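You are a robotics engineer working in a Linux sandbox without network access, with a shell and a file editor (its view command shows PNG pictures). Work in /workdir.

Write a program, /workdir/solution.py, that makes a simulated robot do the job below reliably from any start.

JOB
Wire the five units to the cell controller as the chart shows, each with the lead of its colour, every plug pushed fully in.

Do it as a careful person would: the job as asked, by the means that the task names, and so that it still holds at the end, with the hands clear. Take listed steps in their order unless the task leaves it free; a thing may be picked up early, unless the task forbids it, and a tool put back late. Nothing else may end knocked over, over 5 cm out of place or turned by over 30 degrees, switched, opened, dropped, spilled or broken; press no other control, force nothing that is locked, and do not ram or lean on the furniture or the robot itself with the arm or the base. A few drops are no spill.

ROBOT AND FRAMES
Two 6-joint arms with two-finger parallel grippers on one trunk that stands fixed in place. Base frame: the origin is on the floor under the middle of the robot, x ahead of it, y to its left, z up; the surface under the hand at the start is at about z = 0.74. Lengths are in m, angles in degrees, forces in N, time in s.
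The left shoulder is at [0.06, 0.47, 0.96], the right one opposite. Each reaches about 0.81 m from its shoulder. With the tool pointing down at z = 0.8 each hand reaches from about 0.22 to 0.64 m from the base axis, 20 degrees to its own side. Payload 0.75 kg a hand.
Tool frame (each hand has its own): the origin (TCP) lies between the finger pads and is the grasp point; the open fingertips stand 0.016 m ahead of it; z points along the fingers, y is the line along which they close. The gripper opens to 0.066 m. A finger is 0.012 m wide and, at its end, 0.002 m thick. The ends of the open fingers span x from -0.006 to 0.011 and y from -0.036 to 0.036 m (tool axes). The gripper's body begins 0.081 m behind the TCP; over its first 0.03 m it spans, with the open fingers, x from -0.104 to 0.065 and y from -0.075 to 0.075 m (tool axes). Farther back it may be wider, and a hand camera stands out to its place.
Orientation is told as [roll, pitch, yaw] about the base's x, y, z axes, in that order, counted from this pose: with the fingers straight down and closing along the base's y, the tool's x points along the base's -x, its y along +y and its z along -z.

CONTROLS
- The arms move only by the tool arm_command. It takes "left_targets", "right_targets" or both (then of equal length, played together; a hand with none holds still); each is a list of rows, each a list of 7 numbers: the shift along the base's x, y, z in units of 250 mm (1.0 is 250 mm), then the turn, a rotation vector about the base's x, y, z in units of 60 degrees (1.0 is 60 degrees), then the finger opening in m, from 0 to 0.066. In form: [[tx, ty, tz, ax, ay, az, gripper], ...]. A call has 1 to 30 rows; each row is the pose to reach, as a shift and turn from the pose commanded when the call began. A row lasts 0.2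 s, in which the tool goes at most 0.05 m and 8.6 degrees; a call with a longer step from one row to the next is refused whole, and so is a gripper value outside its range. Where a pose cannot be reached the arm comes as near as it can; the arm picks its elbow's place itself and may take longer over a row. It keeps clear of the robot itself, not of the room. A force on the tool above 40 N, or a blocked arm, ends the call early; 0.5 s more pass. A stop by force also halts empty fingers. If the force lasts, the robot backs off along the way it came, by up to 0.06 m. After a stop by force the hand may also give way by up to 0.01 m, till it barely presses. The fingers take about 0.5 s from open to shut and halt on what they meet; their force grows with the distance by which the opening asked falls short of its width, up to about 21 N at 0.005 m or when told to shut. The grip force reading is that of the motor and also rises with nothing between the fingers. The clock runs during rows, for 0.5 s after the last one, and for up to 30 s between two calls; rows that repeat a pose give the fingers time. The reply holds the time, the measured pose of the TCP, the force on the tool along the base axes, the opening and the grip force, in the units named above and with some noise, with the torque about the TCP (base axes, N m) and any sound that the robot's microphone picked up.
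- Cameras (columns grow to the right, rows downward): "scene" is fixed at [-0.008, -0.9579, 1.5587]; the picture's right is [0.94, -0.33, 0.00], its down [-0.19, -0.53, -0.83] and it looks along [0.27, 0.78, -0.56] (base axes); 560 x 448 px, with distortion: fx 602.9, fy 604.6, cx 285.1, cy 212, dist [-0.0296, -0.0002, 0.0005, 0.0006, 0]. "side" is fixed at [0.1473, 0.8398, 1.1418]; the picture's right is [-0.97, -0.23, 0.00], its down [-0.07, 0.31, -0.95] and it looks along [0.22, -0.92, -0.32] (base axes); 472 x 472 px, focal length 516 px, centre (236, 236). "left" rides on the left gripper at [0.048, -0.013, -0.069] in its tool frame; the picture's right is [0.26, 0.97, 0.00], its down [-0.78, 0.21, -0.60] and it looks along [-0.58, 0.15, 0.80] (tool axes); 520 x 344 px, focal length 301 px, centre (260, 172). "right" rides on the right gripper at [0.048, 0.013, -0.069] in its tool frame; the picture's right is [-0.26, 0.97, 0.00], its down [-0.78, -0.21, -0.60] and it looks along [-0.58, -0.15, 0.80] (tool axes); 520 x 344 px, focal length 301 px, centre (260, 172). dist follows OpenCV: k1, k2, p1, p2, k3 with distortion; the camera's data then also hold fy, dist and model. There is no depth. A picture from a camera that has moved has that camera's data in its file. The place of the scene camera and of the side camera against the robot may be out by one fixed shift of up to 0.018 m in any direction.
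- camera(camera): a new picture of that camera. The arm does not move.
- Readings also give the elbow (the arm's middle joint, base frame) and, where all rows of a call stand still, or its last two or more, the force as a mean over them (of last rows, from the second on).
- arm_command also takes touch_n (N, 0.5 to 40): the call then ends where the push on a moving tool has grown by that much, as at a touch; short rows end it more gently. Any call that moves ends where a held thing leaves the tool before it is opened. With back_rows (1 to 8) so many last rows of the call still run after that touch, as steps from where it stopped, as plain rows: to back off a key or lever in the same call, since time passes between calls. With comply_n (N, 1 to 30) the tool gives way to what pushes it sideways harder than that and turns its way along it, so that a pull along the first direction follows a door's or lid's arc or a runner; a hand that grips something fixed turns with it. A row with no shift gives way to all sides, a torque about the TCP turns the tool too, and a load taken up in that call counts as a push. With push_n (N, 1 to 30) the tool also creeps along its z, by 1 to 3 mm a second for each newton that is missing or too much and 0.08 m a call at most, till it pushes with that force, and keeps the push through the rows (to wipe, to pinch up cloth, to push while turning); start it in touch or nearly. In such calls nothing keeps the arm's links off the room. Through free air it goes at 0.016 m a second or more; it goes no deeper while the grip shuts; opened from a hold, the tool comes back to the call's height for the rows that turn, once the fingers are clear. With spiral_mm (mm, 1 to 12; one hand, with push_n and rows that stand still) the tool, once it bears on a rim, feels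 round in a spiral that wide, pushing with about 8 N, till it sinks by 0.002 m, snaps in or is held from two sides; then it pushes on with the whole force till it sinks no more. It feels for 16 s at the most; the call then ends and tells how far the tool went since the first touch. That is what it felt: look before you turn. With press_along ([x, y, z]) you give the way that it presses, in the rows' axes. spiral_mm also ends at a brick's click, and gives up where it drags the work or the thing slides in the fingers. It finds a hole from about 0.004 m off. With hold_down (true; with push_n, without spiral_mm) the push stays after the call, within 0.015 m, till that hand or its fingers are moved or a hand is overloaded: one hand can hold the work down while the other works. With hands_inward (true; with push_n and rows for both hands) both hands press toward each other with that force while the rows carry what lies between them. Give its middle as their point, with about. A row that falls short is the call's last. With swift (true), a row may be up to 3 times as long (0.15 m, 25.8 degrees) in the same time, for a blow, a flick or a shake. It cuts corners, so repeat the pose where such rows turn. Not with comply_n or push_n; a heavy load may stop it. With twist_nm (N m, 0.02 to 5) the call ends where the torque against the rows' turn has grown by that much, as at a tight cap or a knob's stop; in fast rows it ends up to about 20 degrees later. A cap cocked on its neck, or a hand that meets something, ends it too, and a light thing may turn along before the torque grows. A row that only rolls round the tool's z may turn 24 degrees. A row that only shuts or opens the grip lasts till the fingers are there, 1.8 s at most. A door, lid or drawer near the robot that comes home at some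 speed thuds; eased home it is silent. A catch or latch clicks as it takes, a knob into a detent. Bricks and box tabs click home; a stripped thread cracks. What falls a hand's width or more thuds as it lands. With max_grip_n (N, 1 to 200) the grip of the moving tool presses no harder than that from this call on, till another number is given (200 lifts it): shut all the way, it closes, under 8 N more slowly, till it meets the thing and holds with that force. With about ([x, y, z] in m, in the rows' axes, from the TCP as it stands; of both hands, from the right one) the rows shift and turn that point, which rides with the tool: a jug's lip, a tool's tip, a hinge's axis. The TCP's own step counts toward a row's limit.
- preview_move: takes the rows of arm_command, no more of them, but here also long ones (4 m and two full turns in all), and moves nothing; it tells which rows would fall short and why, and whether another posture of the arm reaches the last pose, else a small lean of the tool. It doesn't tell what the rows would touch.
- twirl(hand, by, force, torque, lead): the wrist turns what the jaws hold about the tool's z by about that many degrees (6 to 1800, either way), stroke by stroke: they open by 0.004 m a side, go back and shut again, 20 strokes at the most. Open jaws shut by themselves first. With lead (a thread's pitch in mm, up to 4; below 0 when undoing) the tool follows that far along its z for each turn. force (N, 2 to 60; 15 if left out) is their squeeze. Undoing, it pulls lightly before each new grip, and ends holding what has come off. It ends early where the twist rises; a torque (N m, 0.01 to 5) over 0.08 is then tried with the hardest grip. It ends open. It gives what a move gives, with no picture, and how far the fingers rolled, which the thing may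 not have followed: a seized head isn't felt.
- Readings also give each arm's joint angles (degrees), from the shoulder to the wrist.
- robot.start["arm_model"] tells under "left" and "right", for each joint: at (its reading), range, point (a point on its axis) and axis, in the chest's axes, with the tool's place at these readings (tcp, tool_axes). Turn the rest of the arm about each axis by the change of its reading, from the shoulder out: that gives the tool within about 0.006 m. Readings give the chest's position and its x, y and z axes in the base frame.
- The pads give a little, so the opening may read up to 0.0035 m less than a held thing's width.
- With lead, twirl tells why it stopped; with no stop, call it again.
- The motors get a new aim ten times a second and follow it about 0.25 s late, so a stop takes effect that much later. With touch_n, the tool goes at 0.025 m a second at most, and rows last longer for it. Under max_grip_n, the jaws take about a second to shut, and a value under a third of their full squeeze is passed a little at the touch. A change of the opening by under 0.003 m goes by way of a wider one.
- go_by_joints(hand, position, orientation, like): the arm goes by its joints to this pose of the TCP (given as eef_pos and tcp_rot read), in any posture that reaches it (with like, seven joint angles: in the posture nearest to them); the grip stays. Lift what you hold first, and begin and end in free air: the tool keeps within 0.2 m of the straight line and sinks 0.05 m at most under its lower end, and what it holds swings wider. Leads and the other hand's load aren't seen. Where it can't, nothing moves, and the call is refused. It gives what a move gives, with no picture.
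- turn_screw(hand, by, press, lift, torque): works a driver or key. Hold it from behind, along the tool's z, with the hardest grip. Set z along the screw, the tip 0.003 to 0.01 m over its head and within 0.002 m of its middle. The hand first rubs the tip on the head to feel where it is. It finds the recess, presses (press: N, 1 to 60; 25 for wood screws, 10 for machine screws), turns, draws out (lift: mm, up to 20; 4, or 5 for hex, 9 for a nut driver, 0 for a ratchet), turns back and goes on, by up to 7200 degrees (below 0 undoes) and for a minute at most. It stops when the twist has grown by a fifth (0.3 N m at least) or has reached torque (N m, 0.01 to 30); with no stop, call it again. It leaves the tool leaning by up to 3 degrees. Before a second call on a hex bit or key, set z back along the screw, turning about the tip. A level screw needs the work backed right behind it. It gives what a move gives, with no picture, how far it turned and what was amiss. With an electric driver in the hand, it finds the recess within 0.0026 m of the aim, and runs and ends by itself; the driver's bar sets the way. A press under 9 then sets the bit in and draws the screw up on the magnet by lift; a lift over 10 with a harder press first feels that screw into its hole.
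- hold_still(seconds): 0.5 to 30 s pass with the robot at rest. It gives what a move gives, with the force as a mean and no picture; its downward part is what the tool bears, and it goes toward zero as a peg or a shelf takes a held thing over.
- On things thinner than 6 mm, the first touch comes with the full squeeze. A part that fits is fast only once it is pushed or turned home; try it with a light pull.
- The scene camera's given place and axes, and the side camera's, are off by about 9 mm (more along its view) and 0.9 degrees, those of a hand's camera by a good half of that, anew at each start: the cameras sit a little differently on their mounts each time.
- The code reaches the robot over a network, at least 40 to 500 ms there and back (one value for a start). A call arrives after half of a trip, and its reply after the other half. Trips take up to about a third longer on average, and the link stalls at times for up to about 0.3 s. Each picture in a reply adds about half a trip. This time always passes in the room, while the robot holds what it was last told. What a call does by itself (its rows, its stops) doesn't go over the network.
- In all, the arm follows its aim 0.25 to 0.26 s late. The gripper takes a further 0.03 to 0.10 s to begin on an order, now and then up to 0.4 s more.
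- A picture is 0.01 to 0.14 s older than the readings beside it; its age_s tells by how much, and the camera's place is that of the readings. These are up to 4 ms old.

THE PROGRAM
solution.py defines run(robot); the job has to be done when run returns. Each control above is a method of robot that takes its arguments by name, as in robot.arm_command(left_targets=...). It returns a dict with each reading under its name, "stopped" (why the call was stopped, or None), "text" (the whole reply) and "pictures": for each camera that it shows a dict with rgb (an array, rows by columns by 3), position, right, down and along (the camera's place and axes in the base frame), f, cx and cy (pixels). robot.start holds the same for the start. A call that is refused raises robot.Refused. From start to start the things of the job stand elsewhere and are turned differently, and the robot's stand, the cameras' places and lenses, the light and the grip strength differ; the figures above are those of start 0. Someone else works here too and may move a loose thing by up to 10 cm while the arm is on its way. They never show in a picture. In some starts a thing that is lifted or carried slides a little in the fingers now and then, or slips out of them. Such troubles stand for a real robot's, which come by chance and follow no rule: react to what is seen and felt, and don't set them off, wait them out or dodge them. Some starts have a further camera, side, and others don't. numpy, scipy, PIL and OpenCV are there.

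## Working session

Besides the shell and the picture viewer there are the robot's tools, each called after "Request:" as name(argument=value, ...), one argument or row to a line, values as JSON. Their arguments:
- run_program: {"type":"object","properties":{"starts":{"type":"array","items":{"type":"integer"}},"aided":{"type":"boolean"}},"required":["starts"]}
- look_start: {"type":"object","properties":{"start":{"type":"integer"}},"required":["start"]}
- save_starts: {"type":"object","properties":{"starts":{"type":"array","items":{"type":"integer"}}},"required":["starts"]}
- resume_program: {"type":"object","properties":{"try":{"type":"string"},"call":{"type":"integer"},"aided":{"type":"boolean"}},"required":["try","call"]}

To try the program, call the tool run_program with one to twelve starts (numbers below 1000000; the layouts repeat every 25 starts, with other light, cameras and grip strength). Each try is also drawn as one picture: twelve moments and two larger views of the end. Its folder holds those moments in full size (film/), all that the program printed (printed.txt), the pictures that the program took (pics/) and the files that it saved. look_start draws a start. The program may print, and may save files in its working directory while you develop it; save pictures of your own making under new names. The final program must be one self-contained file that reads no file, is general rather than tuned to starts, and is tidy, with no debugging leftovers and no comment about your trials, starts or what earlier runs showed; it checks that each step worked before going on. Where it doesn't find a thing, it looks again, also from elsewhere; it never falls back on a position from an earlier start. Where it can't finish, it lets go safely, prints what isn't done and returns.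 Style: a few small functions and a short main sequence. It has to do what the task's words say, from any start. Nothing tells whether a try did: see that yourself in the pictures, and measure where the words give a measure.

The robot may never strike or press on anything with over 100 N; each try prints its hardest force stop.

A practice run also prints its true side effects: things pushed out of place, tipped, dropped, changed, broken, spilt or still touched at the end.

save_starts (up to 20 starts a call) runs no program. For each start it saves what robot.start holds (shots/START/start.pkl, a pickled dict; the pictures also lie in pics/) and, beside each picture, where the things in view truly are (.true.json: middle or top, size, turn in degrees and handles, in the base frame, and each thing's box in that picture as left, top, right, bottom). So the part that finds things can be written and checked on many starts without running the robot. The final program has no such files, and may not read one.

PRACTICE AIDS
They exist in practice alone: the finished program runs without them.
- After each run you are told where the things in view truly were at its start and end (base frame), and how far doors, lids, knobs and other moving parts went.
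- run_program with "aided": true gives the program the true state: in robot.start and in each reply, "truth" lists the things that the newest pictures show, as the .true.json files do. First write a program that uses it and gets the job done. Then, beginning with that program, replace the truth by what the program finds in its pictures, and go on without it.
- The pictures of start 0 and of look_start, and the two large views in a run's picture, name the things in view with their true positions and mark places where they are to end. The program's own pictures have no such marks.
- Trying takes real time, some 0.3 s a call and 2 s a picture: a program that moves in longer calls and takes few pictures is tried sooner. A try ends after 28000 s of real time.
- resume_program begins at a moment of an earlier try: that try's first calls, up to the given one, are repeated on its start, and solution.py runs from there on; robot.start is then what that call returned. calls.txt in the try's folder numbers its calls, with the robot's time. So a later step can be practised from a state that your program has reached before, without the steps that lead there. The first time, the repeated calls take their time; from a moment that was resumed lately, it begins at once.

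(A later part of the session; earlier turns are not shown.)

```bash
cd /workdir; cat src/f_plan.py src/g_job.py
```

```text
# ---------------------------------------------------------------- planning

NARROW, OPEN, WIDE = 0.026, 0.032, 0.066
PITCHES = np.array([10, 17, 24, 30, 36]) * DEG
ROLLS = np.array([0, 10, -10, 20, -20, 30, -30]) * DEG
EASY_PITCH, TOO_HARD = PITCHES[2], 8
EQUIPMENT = [((0, -0.39, 0), (0.3, 0.37, BOX_TOP)), ((0.012, -0.39, 0), (0.3, 0.37, 0.1))]


def grasp(pitch):
    """The tool's pose in a lying plug's frame, leaning back from the pin by pitch."""
    tool = pose(turn=(0, -pitch, 0)) @ FINGERS_DOWN
    tips = apply(tool, FINGER[[1, 3]])
    return shifted(tool, np.array([0.003 - tips[:, 0].mean(), 0, 0.0018 - PLUG_HALF - tips[:, 2].min()]))


def seat(socket, roll=0.0, depth=PIN_LENGTH):
    """The pose of a plug whose pin is so deep in a socket."""
    return pose(socket_place(socket) + (depth - PIN_TIP, 0, 0), (roll, 0, 0))


def tip_in(socket, plug):
    """Where a plug's tip is from the mouth of a socket: its depth, and its miss to the left and up."""
    return apply(plug, (PIN_TIP, 0, 0)) - socket_place(socket)


def room_of(socket):
    """The box that a plug in this socket takes up."""
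    return socket_place(socket) - (0.045, 0.008, 0.008), socket_place(socket) + 0.008


def hand_points():
    """Points on the open fingers and on the underside of the gripper's body."""
    points = [block(np.linspace(-0.104, 0.065, 5), np.linspace(-0.075, 0.075, 5), [-0.081])]
    for back in np.linspace(0, 0.096, 13):
        xs, ys = (-0.0013 - 0.37 * back, 0.0084 + 0.21 * back), OPEN / 2 + np.array([0, 0.002 + 0.42 * back])
        points.append(block(xs, np.r_[ys, ys.mean(), -ys, -ys.mean()], [0.016 - back]))
    return np.vstack(points)


def clearance(tool, boxes):
    """The least distance of the open hand from these boxes."""
    points = apply(tool, hand_points())
    return min(np.maximum(low - points, points - high).max(1).min() for low, high in boxes)


def pick_cost(arm, plug, pitch, filled):
    tool = plug @ grasp(pitch)
    room = clearance(tool, EQUIPMENT + [room_of(socket) for socket in filled])
    if room < -0.002:
        return np.inf
    return arm.strain(tool) + (max(0.006 - room, 0) / 0.004) ** 2 + ((pitch - EASY_PITCH) / (15 * DEG)) ** 2


def best_roll(arm, socket, pitch):
    """The easiest roll about the pin for plugging in, as (cost, roll)."""
    return min((arm.strain(seat(socket, roll) @ grasp(pitch)) + (roll / (25 * DEG)) ** 2, roll) for roll in ROLLS)


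def aimed(arm, eye, target, above):
    """The tool's pose with its camera at eye (base frame), seeing the target so far above the picture's middle."""
    eye = apply(inv(flat_pose(*arm.state[:4])), np.multiply(eye, (1, arm.side, 1)))
    along = (target - eye) / norm(target - eye)
    down = np.cross(along, (0, 1, 0)) / np.hypot(along[0], along[2])
    turn = Rotation.from_matrix(np.c_[np.cross(down, along), down, along]).as_rotvec()
    return pose(eye, turn) @ pose(turn=(-above, 0, 0)) @ inv(arm.mount)


# ---------------------------------------------------------------- looking

# Places of the left hand's camera in the base frame; the right hand's are opposite.
HIGH_EYE, FRONT_EYE, CHART_EYE = (0.28, 0.25, 1.13), (0.28, 0.17, 1.0), (0.26, 0.12, 1.12)
SWEEP = [(-0.09, y) for y in (-0.2, 0.2, 0.05, -0.33, 0.33, -0.05)]
SWEEP += [(x, y) for x in (-0.22, -0.03) for y in (0.08, -0.08, 0.3, -0.3)]


class Loose:
    """A plug that was seen lying on the table."""

    def __init__(self, colour, plug, score, fresh=True):
        self.colour, self.plug, self.score, self.fresh = colour, plug, score, fresh


class Cell:
    """The two arms, what the chart asks for, and where the plugs and leads are."""

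    def __init__(self, robot):
        self.arms = [Arm(robot, name) for name in ("left", "right")]
        self.wiring, self.filled, self.loose, self.leads = {}, {}, [], []
        self.ways, self.used, self.unsure = {}, {}, []
        self.failures = dict.fromkeys(COLOURS, 0)

    def empty(self, colour=None):
        """The sockets that still want a plug, from left to right."""
        sockets = [name for name in self.wiring if name not in self.filled and colour in (None, self.wiring[name])]
        return sorted(sockets, key=lambda name: -SOCKETS[name])

    def nearer_arm(self, y):
        return self.arms[0 if y + self.arms[0].state[1] > 0 else 1]

    def look(self, arm):
        view = arm.view()
        for plug in self.filled.values():
            hide_plug(view, plug)
        arm.locate(view, [name for name in SOCKETS if name not in self.filled])
        return view

    def ways_into(self, socket):
        """Each arm and grasp that can plug this socket, as (cost, arm, pitch, roll)."""
        if socket not in self.ways:
            ways = [(*best_roll(arm, socket, pitch), arm, pitch) for arm in self.arms for pitch in PITCHES]
            self.ways[socket] = [(cost, arm, pitch, roll) for cost, roll, arm, pitch in ways if cost < np.inf]
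        return self.ways[socket]

    def best_way(self, plug, socket):
        """The easiest way to bring a lying plug straight into a socket."""
        ways = [(cost + pick_cost(arm, plug, pitch, self.filled), arm, pitch, roll)
                for cost, arm, pitch, roll in self.ways_into(socket)]
        return min(ways, key=lambda way: way[0])


def travel(arm, goal, last=(0, 0, 0)):
    """Go to a pose by way of the free room in front of the equipment, ending with the given step."""
    ends = [arm.tool(), shifted(goal, -np.array(last))]
    ways = [shifted(end, (min(-0.075 - end[0, 3], 0), 0, max(0.085 - end[2, 3], 0))) for end in ends]
    if not arm.move(*ways, ends[1], goal, pace=0.04):
        raise Trouble("the arm was stopped on its way")


def look_from(arm, eye, target, above):
    arm.opening = WIDE
    travel(arm, aimed(arm, eye, np.array(target), above))


def raise_arm(arm):
    """Bring an arm high up on its own side, unless it is there."""
    eye = apply(flat_pose(*arm.state[:4]) @ arm.tool(), arm.mount[:3, 3])
    if norm(eye * (1, arm.side, 1) - HIGH_EYE) > 0.04:
        look_from(arm, HIGH_EYE, (-0.09, 0.2 * arm.side, 0), 14 * DEG)


def make_room(cell, arm):
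    raise_arm(cell.arms[arm is cell.arms[0]])


def find_equipment(arm):
    """Calibrate an arm from a view of the sockets, trying several places near a rough guess."""
    for y in (0.1, 0.22, 0.02):
        arm.state, arm.cover = FIRST_GUESS.copy(), np.diag(FIRST_DOUBT ** 2)
        look_from(arm, FRONT_EYE, (0, y * arm.side, SOCKET_HEIGHT), 17 * DEG)
        view = arm.view()
        x, y, yaw = guess_bench(view)
        for dx, dy in block([0, 0.025, -0.025], [0, 0.025, -0.025, 0.05, -0.05], [0])[:, :2]:
            arm.state = FIRST_GUESS + np.r_[x + dx, y + dy, 0, yaw, np.zeros(12)]
            arm.cover, arm.looked_from = np.diag(FIRST_DOUBT ** 2), arm.tool()
            arm.locate(view, SOCKETS)
            seen = [name for name in SOCKETS if find_socket(view, name, 0.001) is not None]
            if len(seen) >= 5 and set(seen) & set(UNITS) and set(seen) & set(PORTS):
                return
    raise Trouble("the equipment was not found")


def read_chart(cell):
    """Look at the chart, with either hand and turning to its middle, till all its lines are plain."""
    target = (0.2, -cell.arms[0].state[1], 0.13)
    for arm in cell.arms[::-1] * 3:
        make_room(cell, arm)
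        look_from(arm, CHART_EYE, target, 17 * DEG)
        view = arm.view()
        sheet = find_chart(view)
        wiring = chart_wiring(view, sheet)
        if wiring:
            return wiring
        target = apply(sheet, (0, 0, 0.145))
    raise Trouble("the chart could not be read")


def note_plugs(cell, view):
    """Keep the loose plugs and the leads that a picture shows."""
    for colour in COLOURS:
        cell.leads.append((colour, lead_points(view, colour)))
        known = [item for item in cell.loose if item.colour == colour]
        cell.loose = [item for item in cell.loose if item.colour != colour]
        for plug, score in lying_plugs(view, colour) if cell.empty(colour) else []:
            same = [item for item in known if norm(gap(item.plug, plug)[:3]) < 0.02]
            if not any(item.fresh and item.score > score for item in same):
                known = [item for item in known if item not in same] + [Loose(colour, plug, score)]
        cell.loose += sorted(known, key=lambda item: -item.score - 0.15 * item.fresh)[:len(cell.empty(colour))]


def look_over(cell, x, y):
    arm = cell.nearer_arm(y)
    make_room(cell, arm)
    look_from(arm, HIGH_EYE, (x, y, 0), 14 * DEG)
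    note_plugs(cell, cell.look(arm))


def in_the_way(cell, item, socket):
    """The other loose plugs that would be out of reach under a plug in this socket."""
    return [other for other in cell.loose if other is not item
            and clearance(other.plug @ grasp(EASY_PITCH), [room_of(socket)]) < 0.008]


def job_cost(cell, item, socket):
    """Short ways come first; burying a plug, crossing a lead's ends and dragging its other plug come last."""
    cost = 4 * len(in_the_way(cell, item, socket)) + 3 * abs(item.plug[1, 3] - SOCKETS[socket])
    cost += 0.5 * cell.failures[item.colour]
    for other in cell.loose:
        if other is not item and other.colour == item.colour:
            crossed = (item.plug[1, 3] > other.plug[1, 3]) != (socket == cell.empty(item.colour)[0])
            cost += crossed + 30 * max(norm(gap(other.plug, seat(socket))[:3]) - 0.3, 0)
    return cost


def best_job(cell):
    """The plug to take next, its socket, and whether it only has to be put aside."""
    jobs = [(item, socket) for item in cell.loose for socket in cell.empty(item.colour)]
    if not jobs:
        raise Trouble("no loose plug was found")
    item, socket = min(jobs, key=lambda job: job_cost(cell, *job))
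    for other in in_the_way(cell, item, socket):
        return other, min(cell.empty(other.colour), key=lambda name: job_cost(cell, other, name)), True
    return item, socket, False


def next_job(cell):
    """Look over the table till the plug that is best taken next has just been seen."""
    sweep = list(SWEEP)
    while True:
        if len(cell.loose) < len(cell.empty()) and sweep:
            look_over(cell, *sweep.pop(0))
            continue
        item, socket, aside = best_job(cell)
        if item.fresh:
            return item, socket, aside
        cell.loose.remove(item)
        look_over(cell, *item.plug[:2, 3])


# ---------------------------------------------------------------- handling

GRASP_SHIFTS = [(0, 0, 0), (0, 0, 0.004), (-0.007, 0, 0.003), (0.004, 0, 0.003)]
AIM_SHIFTS = [(0, 0), (0, 0.0012), (0, -0.0012), (0.0012, 0), (-0.0012, 0), (0, 0.0024)]
PUSHES = [(0.008, 6), (0.010, 9), (0.0115, 12), (0.012, 15), (0.012, 18), (0.012, 20)]
CLEAR_OF_PLUG = pose((0.008, 0, -0.035))
FULLY_IN, MOST_STEPS = 0.0092, 45


def holds_plug(arm):
    return 0.012 < arm.width < 0.0158


def see_lying(cell, arm, colour, plug, reach):
    """Measure a lying plug anew, from close by."""
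    plug, fit = track_plug(cell.look(arm), colour, plug, LYING_DOUBT, (reach, reach, 0, 0, 0, 20 * reach))
    if fit < 0.52:
        raise Trouble(f"the {colour} plug is not where it was")
    return levelled(plug)


def see_held(cell, arm, colour):
    """Measure how the plug sits in the fingers; gives its pose."""
    if not holds_plug(arm):
        raise Trouble(f"the {colour} plug has slipped out")
    view = cell.look(arm)
    view.clear[:] = 1
    plug, fit = track_plug(view, colour, arm.tool() @ arm.held, HELD_DOUBT, (0.005, 0, 0.004, 0, 15 * DEG, 0))
    if fit < 0.45:
        raise Trouble(f"the {colour} plug sits badly in the fingers")
    arm.held = inv(arm.tool()) @ plug
    return plug


def close_on(arm, plug, hand):
    """Come down on a plug and shut the fingers, which line it up between them."""
    for height in (0.006, 0.0, 0.0):
        if height or norm(gap(hand, arm.tool())[:3]) > 0.0018:
            arm.move(shifted(hand, (0, 0, height)), pace=0.006)
    held = inv(arm.tool()) @ plug
    arm.held = pose(held[:3, 3] * (1, 0, 1), (0, np.arctan2(-held[2, 0], held[0, 0]), 0))
    arm.grip(0.0)


def pick(cell, arm, item, pitch):
    """Take a lying plug between the fingers, without a lead that lies against it."""
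    make_room(cell, arm)
    cell.loose.remove(item)
    arm.opening, plug = OPEN, item.plug
    travel(arm, plug @ grasp(pitch) @ pose((0.012, 0, -0.055)), (0, 0, -0.015))
    for shift in GRASP_SHIFTS:
        plug = see_lying(cell, arm, item.colour, plug, 0.012)
        arm.move(shifted(plug @ grasp(pitch), (0, 0, 0.02)), pace=0.015)
        plug = see_lying(cell, arm, item.colour, plug, 0.003)
        close_on(arm, plug, plug @ pose(shift) @ grasp(pitch))
        if holds_plug(arm):
            return
        let_go(arm, OPEN)
    raise Trouble(f"the {item.colour} plug could not be gripped")


def let_go(arm, opening=NARROW):
    arm.move(arm.tool(), push=0)
    arm.grip(opening)
    arm.held = None
    arm.move(arm.tool() @ CLEAR_OF_PLUG, pace=0.012)


def set_down(cell, arm, colour, spot):
    """Lay the held plug on the table."""
    travel(arm, shifted(spot, (0, 0, 0.03)) @ inv(arm.held), (0, 0, -0.015))
    see_held(cell, arm, colour)
    for height in (0.008, 0.0005):
        arm.move(shifted(spot, (0, 0, height)) @ inv(arm.held), pace=0.008)
    let_go(arm)
    cell.loose.append(Loose(colour, spot, 0.5, fresh=False))


def free_spot(cell, arm, item, pitch, socket):
    """A free place that this arm reaches and from which the plug can be brought into the socket."""
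    others = np.vstack([points for colour, points in cell.leads if colour != item.colour]
                       + [apply(other.plug, PLUG_PARTS[0]) for other in cell.loose if other is not item])
    taker = min(cell.ways_into(socket), key=lambda way: way[0])[1]
    spots = []
    for x, y, yaw in block(np.arange(-0.23, -0.1, 0.02), np.arange(-0.34, 0.35, 0.02), np.radians([-25, 0, 25])):
        spot = flat_pose(x, y, PLUG_HALF, yaw)
        room = (abs(apply(inv(spot), others)[:, :2]) - (0.028, 0.018)).max(1).min(initial=1)
        reach = sum((max(one.distance(spot) - 0.54, 0) / 0.04) ** 2 for one in (arm, taker))
        cost = (max(0.015 - room, 0) / 0.008) ** 2 + reach + (yaw / (40 * DEG)) ** 2 + ((x + 0.15) / 0.1) ** 2
        spots.append((cost + ((y - (item.plug[1, 3] + SOCKETS[socket]) / 2) / 0.15) ** 2, spot))
    spots = sorted(spots, key=lambda spot: spot[0])[:10]
    return min(spots, key=lambda spot: spot[0] + pick_cost(arm, spot[1], pitch, cell.filled)
               + cell.best_way(spot[1], socket)[0])[1]


def put_aside(cell, item, socket):
    """Move a plug to a free place, where the arm that reaches its socket can take it."""
    ways = [(pick_cost(arm, item.plug, pitch, cell.filled), arm, pitch) for arm in cell.arms for pitch in PITCHES]
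    cost, arm, pitch = min(ways, key=lambda way: way[0])
    if cost == np.inf:
        raise Trouble(f"the {item.colour} plug is out of reach")
    make_room(cell, arm)
    look_from(arm, HIGH_EYE, free_spot(cell, arm, item, pitch, socket)[:3, 3], 14 * DEG)
    view = cell.look(arm)
    cell.leads += [(colour, lead_points(view, colour)) for colour in COLOURS]
    spot = free_spot(cell, arm, item, pitch, socket)
    pick(cell, arm, item, pitch)
    set_down(cell, arm, item.colour, spot)


def enter(cell, arm, socket, roll, aim):
    """Line the held plug up by sight and feel for the hole; True if the pin went in."""
    def step(depth, above=0.0, push=None):
        plug = shifted(seat(socket, roll, depth), (0, aim[0], aim[1] + above))
        arm.move(plug @ inv(arm.held), pace=0.006 if push is None else 0.002, push=push)
        return tip_in(socket, arm.tool() @ arm.held)

    colour = cell.wiring[socket]
    step(-0.018, 0.003)
    see_held(cell, arm, colour)
    step(-0.011, 0.0015)
    step(-0.006, 0.0005)
    see_held(cell, arm, colour)
    if norm(step(-0.002)[1:] - aim) < 0.0012:
        step(0.005, push=3)
        if tip_in(socket, see_held(cell, arm, colour))[0] > 0.0026:
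            return True
    step(-0.012)
    step(-0.028, 0.005)
    return False


def push_home(cell, arm, socket, roll):
    """Push harder step by step till the plug snaps home, then one step more, and let go."""
    for goal, push in PUSHES:
        last = arm.snapped
        if not arm.move(seat(socket, roll, goal) @ inv(arm.held), pace=0.002, push=push) or last:
            break
        if push >= 12:
            see_held(cell, arm, cell.wiring[socket])
    let_go(arm)


def see_seated(cell, arm, socket, roll):
    """Look from close by whether a socket has its plug; True if that still stands out."""
    cell.filled[socket] = seat(socket, roll)
    view = cell.look(arm)
    view.clear[:] = 1
    hide_fingers(view, arm.mount, arm.width)
    plug, fit = track_plug(view, cell.wiring[socket], cell.filled.pop(socket), SEATED_DOUBT, (0.008, 0, 0, 30 * DEG, 0, 0))
    if fit > 0.55:
        cell.filled[socket] = plug
    return socket in cell.filled and tip_in(socket, plug)[0] < FULLY_IN


def plug_in(cell, arm, socket, pitch, roll):
    """Bring the held plug before its socket, into it and home."""
    travel(arm, shifted(seat(socket, roll, -0.04), (0, 0, 0.008)) @ inv(arm.held), (0.015, 0, -0.008))
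    see_held(cell, arm, cell.wiring[socket])
    cell.used[socket], cell.unsure, arm.snapped = (arm, pitch, roll), [socket], False
    if not any(enter(cell, arm, socket, roll, aim) for aim in AIM_SHIFTS):
        raise Trouble(f"the plug did not go into {socket}")
    push_home(cell, arm, socket, roll)
    if not see_seated(cell, arm, socket, roll):
        cell.unsure = []


def make_sure(cell, socket):
    """Look at a socket again, and push its plug in once more if it stands out."""
    arm, pitch, roll = cell.used[socket]
    make_room(cell, arm)
    arm.opening, arm.snapped = NARROW, False
    travel(arm, seat(socket, roll) @ grasp(pitch) @ CLEAR_OF_PLUG, (0.008, 0, -0.012))
    if see_seated(cell, arm, socket, roll):
        plug = seat(socket, roll, tip_in(socket, cell.filled[socket])[0])
        close_on(arm, plug, plug @ grasp(pitch))
        push_home(cell, arm, socket, roll)
        if see_seated(cell, arm, socket, roll) and not arm.snapped:
            raise Trouble(f"the plug in {socket} stands out")
    cell.unsure.remove(socket)


def wire_one(cell):
    """Take one loose plug into its socket, or a step toward that."""
    item, socket, aside = next_job(cell)
    cost, arm, pitch, roll = cell.best_way(item.plug, socket)
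    cell.failures[item.colour] += 1
    if aside or cost > TOO_HARD:
        put_aside(cell, item, socket)
    else:
        pick(cell, arm, item, pitch)
        plug_in(cell, arm, socket, pitch, roll)
    cell.failures[item.colour] -= 1


def recover(cell):
    """Lay down what a hand still holds, and open it."""
    for arm in cell.arms:
        if arm.held is not None and arm.width > 0.008:
            arm.move(shifted(arm.tool(), (-0.02, 0, 0)), pace=0.006)
            spot = flat_pose(-0.15, arm.tool()[1, 3], PLUG_HALF, 0)
            arm.move(*[shifted(spot, (0, 0, height)) @ inv(arm.held) for height in (0.04, 0.002)], pace=0.01)
        if arm.held is not None:
            let_go(arm, OPEN)


def wire_all(cell):
    """Plug one socket after the other, then check them all."""
    for _ in range(MOST_STEPS):
        try:
            if cell.unsure:
                make_sure(cell, cell.unsure[0])
            elif cell.empty():
                wire_one(cell)
                if not cell.empty():
                    cell.unsure = sorted(cell.filled, key=lambda name: -SOCKETS[name])
            else:
                return
        except Trouble as trouble:
            print(trouble)
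            recover(cell)
            cell.unsure = cell.unsure[1:] + cell.unsure[:1]
        cell.leads = []
        for item in cell.loose:
            item.fresh = False
    raise Trouble("not plugged or not checked: " + ", ".join(cell.empty() + cell.unsure))


def run(robot):
    cell = Cell(robot)
    try:
        for arm in cell.arms:
            make_room(cell, arm)
            find_equipment(arm)
        cell.wiring = read_chart(cell)
        wire_all(cell)
    except Trouble as trouble:
        print("Not done:", trouble)
    for arm in cell.arms:
        raise_arm(arm)
```

```bash
cd /workdir; cat dev/log.py; cat src/d_chart.py; cat tools/sl.py tools/lib.py tools/top.py tools/lay.py; ls runs; ls runs/014* | head -60
```

```text
# ---- development logging (not part of the final program)
import pickle, time, traceback
np.set_printoptions(precision=1, suppress=True, linewidth=200)
U = np.r_[[1000] * 3, [1 / DEG] * 3]
say = print
OUT = open('log.txt', 'w')
def print(*a):
    say(*a, file=OUT, flush=True)
    if not str(a[0]).startswith((' ', '==')): say('[%s]' % LAST.get('call'), *a)
LOG = {'views': [], 'moves': [], 'events': []}
LAST = {'t': [], 'time': 0}
def six(T): return gap(T, np.eye(4)) * U
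def wrap(owner, name, after=None, before=None):
    f = owner[name] if isinstance(owner, dict) else getattr(owner, name)
    def g(*a, **k):
        b = before(*a, **k) if before else None
        r = f(*a, **k)
        if after: after(r, b, *a, **k)
        return r
    owner.__setitem__(name, g) if isinstance(owner, dict) else setattr(owner, name, g)
G = globals()
def _view(v, b, arm):
    v.n = len(LOG['views'])
    LOG['views'].append(dict(n=v.n, arm=arm.name, call=LAST.get('call'), white=arm.white, camera=v.camera, mount=arm.mount, width=arm.width, held=arm.held,
                             focal=v.focal, centre=v.centre, seen=v.seen, plugs=[], state=arm.state, joints=arm.joints, truth=LAST['t']))
wrap(Arm, 'view', _view)
def _locate(r, b, arm, v, *a):
    LOG['views'][v.n].update(camera=v.camera, seen=v.seen, state=arm.state)
    print(' look', v.n, arm.name[0], 'call', LAST.get('call'), 'seen', len(v.seen), 'corr', gap(arm.tool(), arm.tool(b)) * U, 'w %.1f' % (arm.width * 1000))
wrap(Arm, 'locate', _locate, lambda arm, *a: arm.state.copy())
def _track(r, b, view, colour, guess, doubt, *a):
    kind = 'lying' if doubt is LYING_DOUBT else 'held' if doubt is HELD_DOUBT else 'seated'
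    LOG['views'][view.n]['plugs'].append((colour, r[0], r[1], kind, guess))
    t = sorted((t for t in LAST['t'] if t['name'] == colour + ' plug'), key=lambda t: norm(np.array(t['centre'][:2]) - LAST['bench'][:2] - r[0][:2, 3]))
    print('   ' + kind, colour, six(r[0]), 'tip', apply(r[0], (PIN_TIP, 0, 0)) * 1000, '%.2f' % r[1], 'd', six(inv(guess) @ r[0]), *([t[0]['centre'], t[0]['yaw'], t[0]['tilt']] if t else []))
wrap(G, 'track_plug', _track)
def _lying(r, b, view, colour):
    LOG['views'][view.n]['plugs'] += [(colour, p, s, 'survey', None) for p, s in r]
    if r: print('   survey', colour, *['(%d %d %d) %.2f' % (*six(p)[[0, 1, 5]], s) for p, s in r])
wrap(G, 'lying_plugs', _lying)
def _move(r, b, arm, *goals, **k):
    print('     move', arm.name[0], '' if r else 'STOPPED', k.get('push', ''), gap(arm.tool(), goals[-1]) * U, 'q', (arm.joints[2:] / DEG).round(), 'F', arm.force)
    LOG['moves'].append(dict(arm=arm.name, q0=b[0], slack0=b[1], q=arm.joints, cmd=arm.solve(arm.command, arm.joints)[0], goal=arm.joints_for(goals[-1], arm.joints)[0], k=k, ok=r, F=arm.force, T=LAST['T'], n=len(goals)))
wrap(Arm, 'move', _move, lambda arm, *a, **k: (arm.joints, arm.slack))
def _read(r, b, arm, reply):
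    LAST['T'] = reply[arm.name + '_ft_torque']; LAST['bench'] = arm.state[:2]; LAST['time'] = reply['t']
    if reply.get('stopped'): print('STOP', reply['stopped'])
    for k in reply:
        if 'sound' in k or 'heard' in k: print(' SOUND', k, reply[k]) if reply[k] == 'snap' else print('SOUND', reply[k])
wrap(Arm, 'read', _read)
def _grip(r, b, arm, o): print('     grip', o, 'w %.1f' % (arm.width * 1000))
wrap(Arm, 'grip', _grip)
def _say(name):
    def b(*a, **k):
        print('==', name, 't=%.0f' % LAST['time'], 'call', LAST.get('call'), *[x.name if isinstance(x, Arm) else (x.colour, six(x.plug)[[0, 1, 5]].round().tolist()) if isinstance(x, Loose) else six(x) if isinstance(x, np.ndarray) and x.shape == (4, 4) else round(x / DEG) if isinstance(x, float) else x for x in a if not isinstance(x, (Cell, np.ndarray)) or np.shape(x) == (4, 4)])
    if name in G: wrap(G, name, None, b)
for _n in ('pick', 'plug_in', 'set_down', 'next_job', 'enter', 'push_home', 'recover', 'make_sure', 'put_aside', 'read_chart'): _say(_n)
_run = run
def run(robot):
    LAST['call'] = 0
    class Spy:
        start = robot.start; Refused = robot.Refused
        def __getattr__(self, name):
            def f(**k):
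                r = getattr(robot, name)(**k); LAST['call'] += 1
                if name == 'camera': LAST['t'] = r.get('truth') or []
                return r
            return f
    t0 = time.time()
    try: _run(Spy())
    finally:
        pickle.dump(LOG, open('log.pkl', 'wb')); OUT.close(); say('real s', round(time.time() - t0), 'cpu', round(time.process_time()))


# ---------------------------------------------------------------- chart

# The sheet leans back; on it, y runs to the left of its middle and z up from its lower edge.
CHART_LEAN = 25 * DEG
BAND_HALF, BAND_FOOT, BAND_TOP = 0.193, 0.188, 0.258
UNIT_COLUMNS = dict(zip(UNITS, np.linspace(0.158, -0.158, len(UNITS))))
PORT_COLUMNS = dict(zip(PORTS, np.linspace(0.157, -0.157, len(PORTS))))
LINE_HEIGHTS = (0.121, 0.128, 0.178, 0.182)


def find_chart(view):
    """The sheet's pose, by its dark band and its yellow field."""
    def sheet_at(x):
        return flat_pose(x[0], x[1], 0, x[2]) @ pose(turn=(0, CHART_LEAN, 0))

    dark, yellow = ramp(view.bright, 0.75, 0.5) * ramp(view.tint, 0.3, 0.2), view.likeness("yellow")
    maps = np.dstack([dark, yellow, 1 - np.maximum(dark, yellow)]) - 0.5
    maps = cv2.GaussianBlur(maps * view.clear[..., None], (0, 0), 2)
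    points = block([0], np.linspace(-0.203, 0.203, 30), [0.065, 0.09, 0.108, 0.135, 0.178, 0.195, 0.21, 0.25, 0.265])
    band = (abs(points[:, 1]) < BAND_HALF) & (points[:, 2] > BAND_FOOT) & (points[:, 2] < BAND_TOP)
    field = (abs(points[:, 1] - UNIT_COLUMNS["STOP"]) < 0.035) & (points[:, 2] < 0.115)
    wanted = np.c_[band, 3 * field, ~band & ~field]
    guess = sheet_at(best_guess(lambda x: (sample(maps, view.pixels(apply(sheet_at(x), points))) * wanted).sum(),
                                (0.125, 0, 0), (0.09, 0.28, 16 * DEG), count=2000)[0])
    corners = block([0], [BAND_HALF, -BAND_HALF], [BAND_FOOT, BAND_TOP])[[0, 1, 3, 2, 0]]
    marks = np.vstack([line_marks(*corners[k:k + 2], count) for k, count in enumerate((12, 24, 12, 24))])
    state = fit_edges(
        view, -view.bright, lambda frame: (marks[:, :3], view.normals(marks, frame), 1.0),
        lambda x: inv(view.camera) @ guess @ pose(x[:3], x[3:]), np.zeros(6), np.zeros(6),
        np.diag([0.01, 0.01, 0.006, 2 * DEG, 2 * DEG, 4 * DEG]) ** 2, (6, 4, 2, 2))[0]
    return guess @ pose(state[:3], state[3:])


def drawn_line(view, sheet, unit, port):
    """How plainly the chart joins a unit to a port, and the colour along that way against the paper's."""
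    heights = np.linspace(LINE_HEIGHTS[0], LINE_HEIGHTS[-1], 40)
    ys = np.interp(heights, LINE_HEIGHTS, np.repeat([UNIT_COLUMNS[unit], PORT_COLUMNS[port]], 2))
    around = block([0], *[np.linspace(-0.003, 0.003, 3)] * 2)
    pixels = view.pixels(apply(sheet, np.c_[0 * ys, ys, heights][:, None] + around))
    paper = sample(view.rgb, view.pixels(apply(sheet, block([0], np.linspace(-0.18, 0.18, 20), heights[::4]))))
    ink = sample(view.rgb, pixels) / np.percentile(paper, 70, axis=0)
    strength = (1 - ink.min(2)) * (sample(view.clear, pixels) > 0.99)
    return np.percentile(strength.max(1), 15), np.median(ink[np.arange(len(ink)), strength.argmax(1)], 0)


def colour_name(ink):
    hue, saturation, _ = cv2.cvtColor(np.float32([[ink]]), cv2.COLOR_RGB2HSV)[0, 0]
    return "black" if saturation < 0.22 else min(HUES, key=lambda name: abs((hue - HUES[name] + 180) % 360 - 180))


def chart_wiring(view, sheet):
    """The colour of the lead for each socket that the chart uses; None unless all lines are plain."""
    wiring = {}
    for unit in UNITS:
        lines = {port: drawn_line(view, sheet, unit, port) for port in PORTS}
        port, second = sorted(lines, key=lambda name: -lines[name][0])[:2]
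        if lines[port][0] < 0.15 + max(lines[second][0], 0.1):
            return None
        wiring[unit] = wiring[port] = colour_name(lines[port][1])
    return wiring if sorted(wiring.values()) == sorted(2 * list(COLOURS)) else None
# usage: sl.py run  n1 n2 a-b ... [-c] (crop) 
exec(open('tools/lib.py').read())
def loadlog(run):
    log=pickle.load(open(run+'/log.pkl','rb')); log['run']=run; return log
def view_of(log,n):
    e=log['views'][n]; fs=sorted(glob.glob(f"{log['run']}/pics/*_{e['arm']}.png"),key=lambda f:int(os.path.basename(f).split('_')[0])); f=[fs[-1-sum(x['arm']==e['arm'] for x in log['views'][n+1:])]]
    v=View(dict(rgb=cv2.imread(f[0])[...,::-1],f=e['focal'],cx=e['centre'][0]+.5,cy=e['centre'][1]+.5),e['white']); v.camera=e['camera']; v.seen=e['seen']; v.n=n
    hide_fingers(v,e['mount'],e['width']); return v,e
if __name__=='__main__':
    run=glob.glob('runs/'+sys.argv[1]+'*')[0] if not os.path.isdir('runs/'+sys.argv[1]) else 'runs/'+sys.argv[1]
    log=loadlog(run); ns=[]; crop='-c' in sys.argv; raw='-r' in sys.argv
    for a in sys.argv[2:]:
        if a[0]!='-': p=a.split('-'); ns+=list(range(int(p[0]),min(int(p[-1])+1,len(log['views']))))
    ims=[]
    for n in ns:
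        v,e=view_of(log,n); k=2 if crop else 1
        v.clear[:]=1; im=show(v,k)
        if not raw:
            m=equipment_marks(list(SOCKETS),v.camera[:3,3])[0][:,:3]; dots(im,v.pixels(m[::2]),k)
            for c,p,f,*_ in e["plugs"]: drawplug(im,v,p,k)
        ims.append(im[:480,360:680] if crop else im)
    mont(ims,'view/a.png',min(len(ims),6 if crop else 3),1,ns)
import sys,pickle,time,json,glob,os; sys.path.insert(0,'tools')
from mont import mont
from pics import *
exec(''.join(open(f).read() for f in sorted(glob.glob('src/[a-y]_*.py'))))
np.set_printoptions(precision=1,suppress=True,linewidth=200)
class R: pass
def show(v,k=1):
    im=np.clip(v.rgb[...,::-1]*130*(.6+.4*v.clear[...,None])+30*(1-v.clear[...,None])*[1,0,0],0,255).astype('u1')
    return cv2.resize(im,None,fx=k,fy=k,interpolation=cv2.INTER_CUBIC) if k!=1 else np.ascontiguousarray(im)
def dots(im,px,k=1,c=(255,0,255),r=1):
    for u in px:
        if np.abs(u).max()<5000: cv2.circle(im,tuple((((u+.5)*k-.5)*16).round().astype(int).tolist()),r*16,c,-1,cv2.LINE_AA,4)
def drawplug(im,v,p,k=1,c=(255,255,0)):
    f=inv(v.camera)@p; dots(im,v.pixels(plug_outline(v,f)[0],f),k,c); dots(im,v.pixels(np.array([[PIN_TIP,0,0]]),f),k,(0,0,255),2)
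exec(open('tools/lib.py').read())
out=pickle.load(open('view/views.pkl','rb')); ims=[]; ss=list(map(int,sys.argv[1:]))
P=block(np.arange(.02,-.36,-.0016),np.arange(.42,-.42,-.0016),[.003]); nx=len(np.arange(.02,-.36,-.0016))
for s in ss:
    f=f'shots/{s}/pics/000_scene'; j=json.load(open(f+'.json')); rgb=cv2.imread(f+'.png'); b=pickle.load(open('view/lay.pkl','rb'))[s][0]
    L=(P+np.r_[b,.74]-j['position'])@np.array([j['right'],j['down'],j['along']]).T
    px=L[:,:2]/L[:,2:]*j['f']+[j['cx'],j['cy']]
    ims.append(cv2.convertScaleAbs(sample(rgb,px.reshape(nx,-1,2)),alpha=1.4))
mont(ims,'view/a.png',3,1,ss)
exec(open('tools/lib.py').read())
out=pickle.load(open('view/views.pkl','rb')); LAY={}
for s in range(25):
    xs=[x for (k,h),(d,x) in out.items() if k==s and len(d['seen'])>=3]
    if not xs: xs=[x for (k,h),(d,x) in out.items() if k==s]
    x=np.mean(xs,0); b=np.array([min((.495,.545),key=lambda v:abs(v-x[0])),x[1]])
    T={}
    for f in glob.glob(f'shots/{s}/pics/*.true.json'):
        for t in json.load(open(f))['things']: T[(t['name'],tuple(t['centre']))]=t
    LAY[s]=(b,[(n.split()[0],flat_pose(*(c[:2]-b),PLUG_HALF,(t['yaw']+90)*DEG)) for (n,c),t in T.items() if 'plug' in n])
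    if __name__=='__main__':
        print(s,(b*1000).round().astype(int),' '.join('%s%d,%d,%d'%(c[:3] if k%2==0 else '',p[0,3]*1000,p[1,3]*1000,yaw_of(p)/DEG) for k,(c,p) in enumerate(sorted(LAY[s][1],key=lambda a:(['blue','red','black','yellow','green'].index(a[0]),-a[1][1,3])))))
pickle.dump(LAY,open('view/lay.pkl','wb'))
003_start0
004_start0
005_start0
005_start1
005_start2
006_start0
007_start0
008_start0
009_start0
010_start0
011_start1
011_start11
011_start16
011_start17
011_start2
011_start20
011_start23
011_start5
012_start16
012_start17
012_start20
012_start5
013_start0
013_start16
013_start20
013_start5
014_start0
014_start16
014_start20
014_start5
runs/014_start0:
calls.txt
film
film.png
log.pkl
log.txt
pics
printed.txt
solution.py

runs/014_start16:
calls.txt
film
film.png
log.pkl
log.txt
pics
printed.txt
solution.py

runs/014_start20:
calls.txt
film
film.png
log.pkl
log.txt
pics
printed.txt
solution.py

runs/014_start5:
calls.txt
film
film.png
log.pkl
log.txt
pics
printed.txt
solution.py
```

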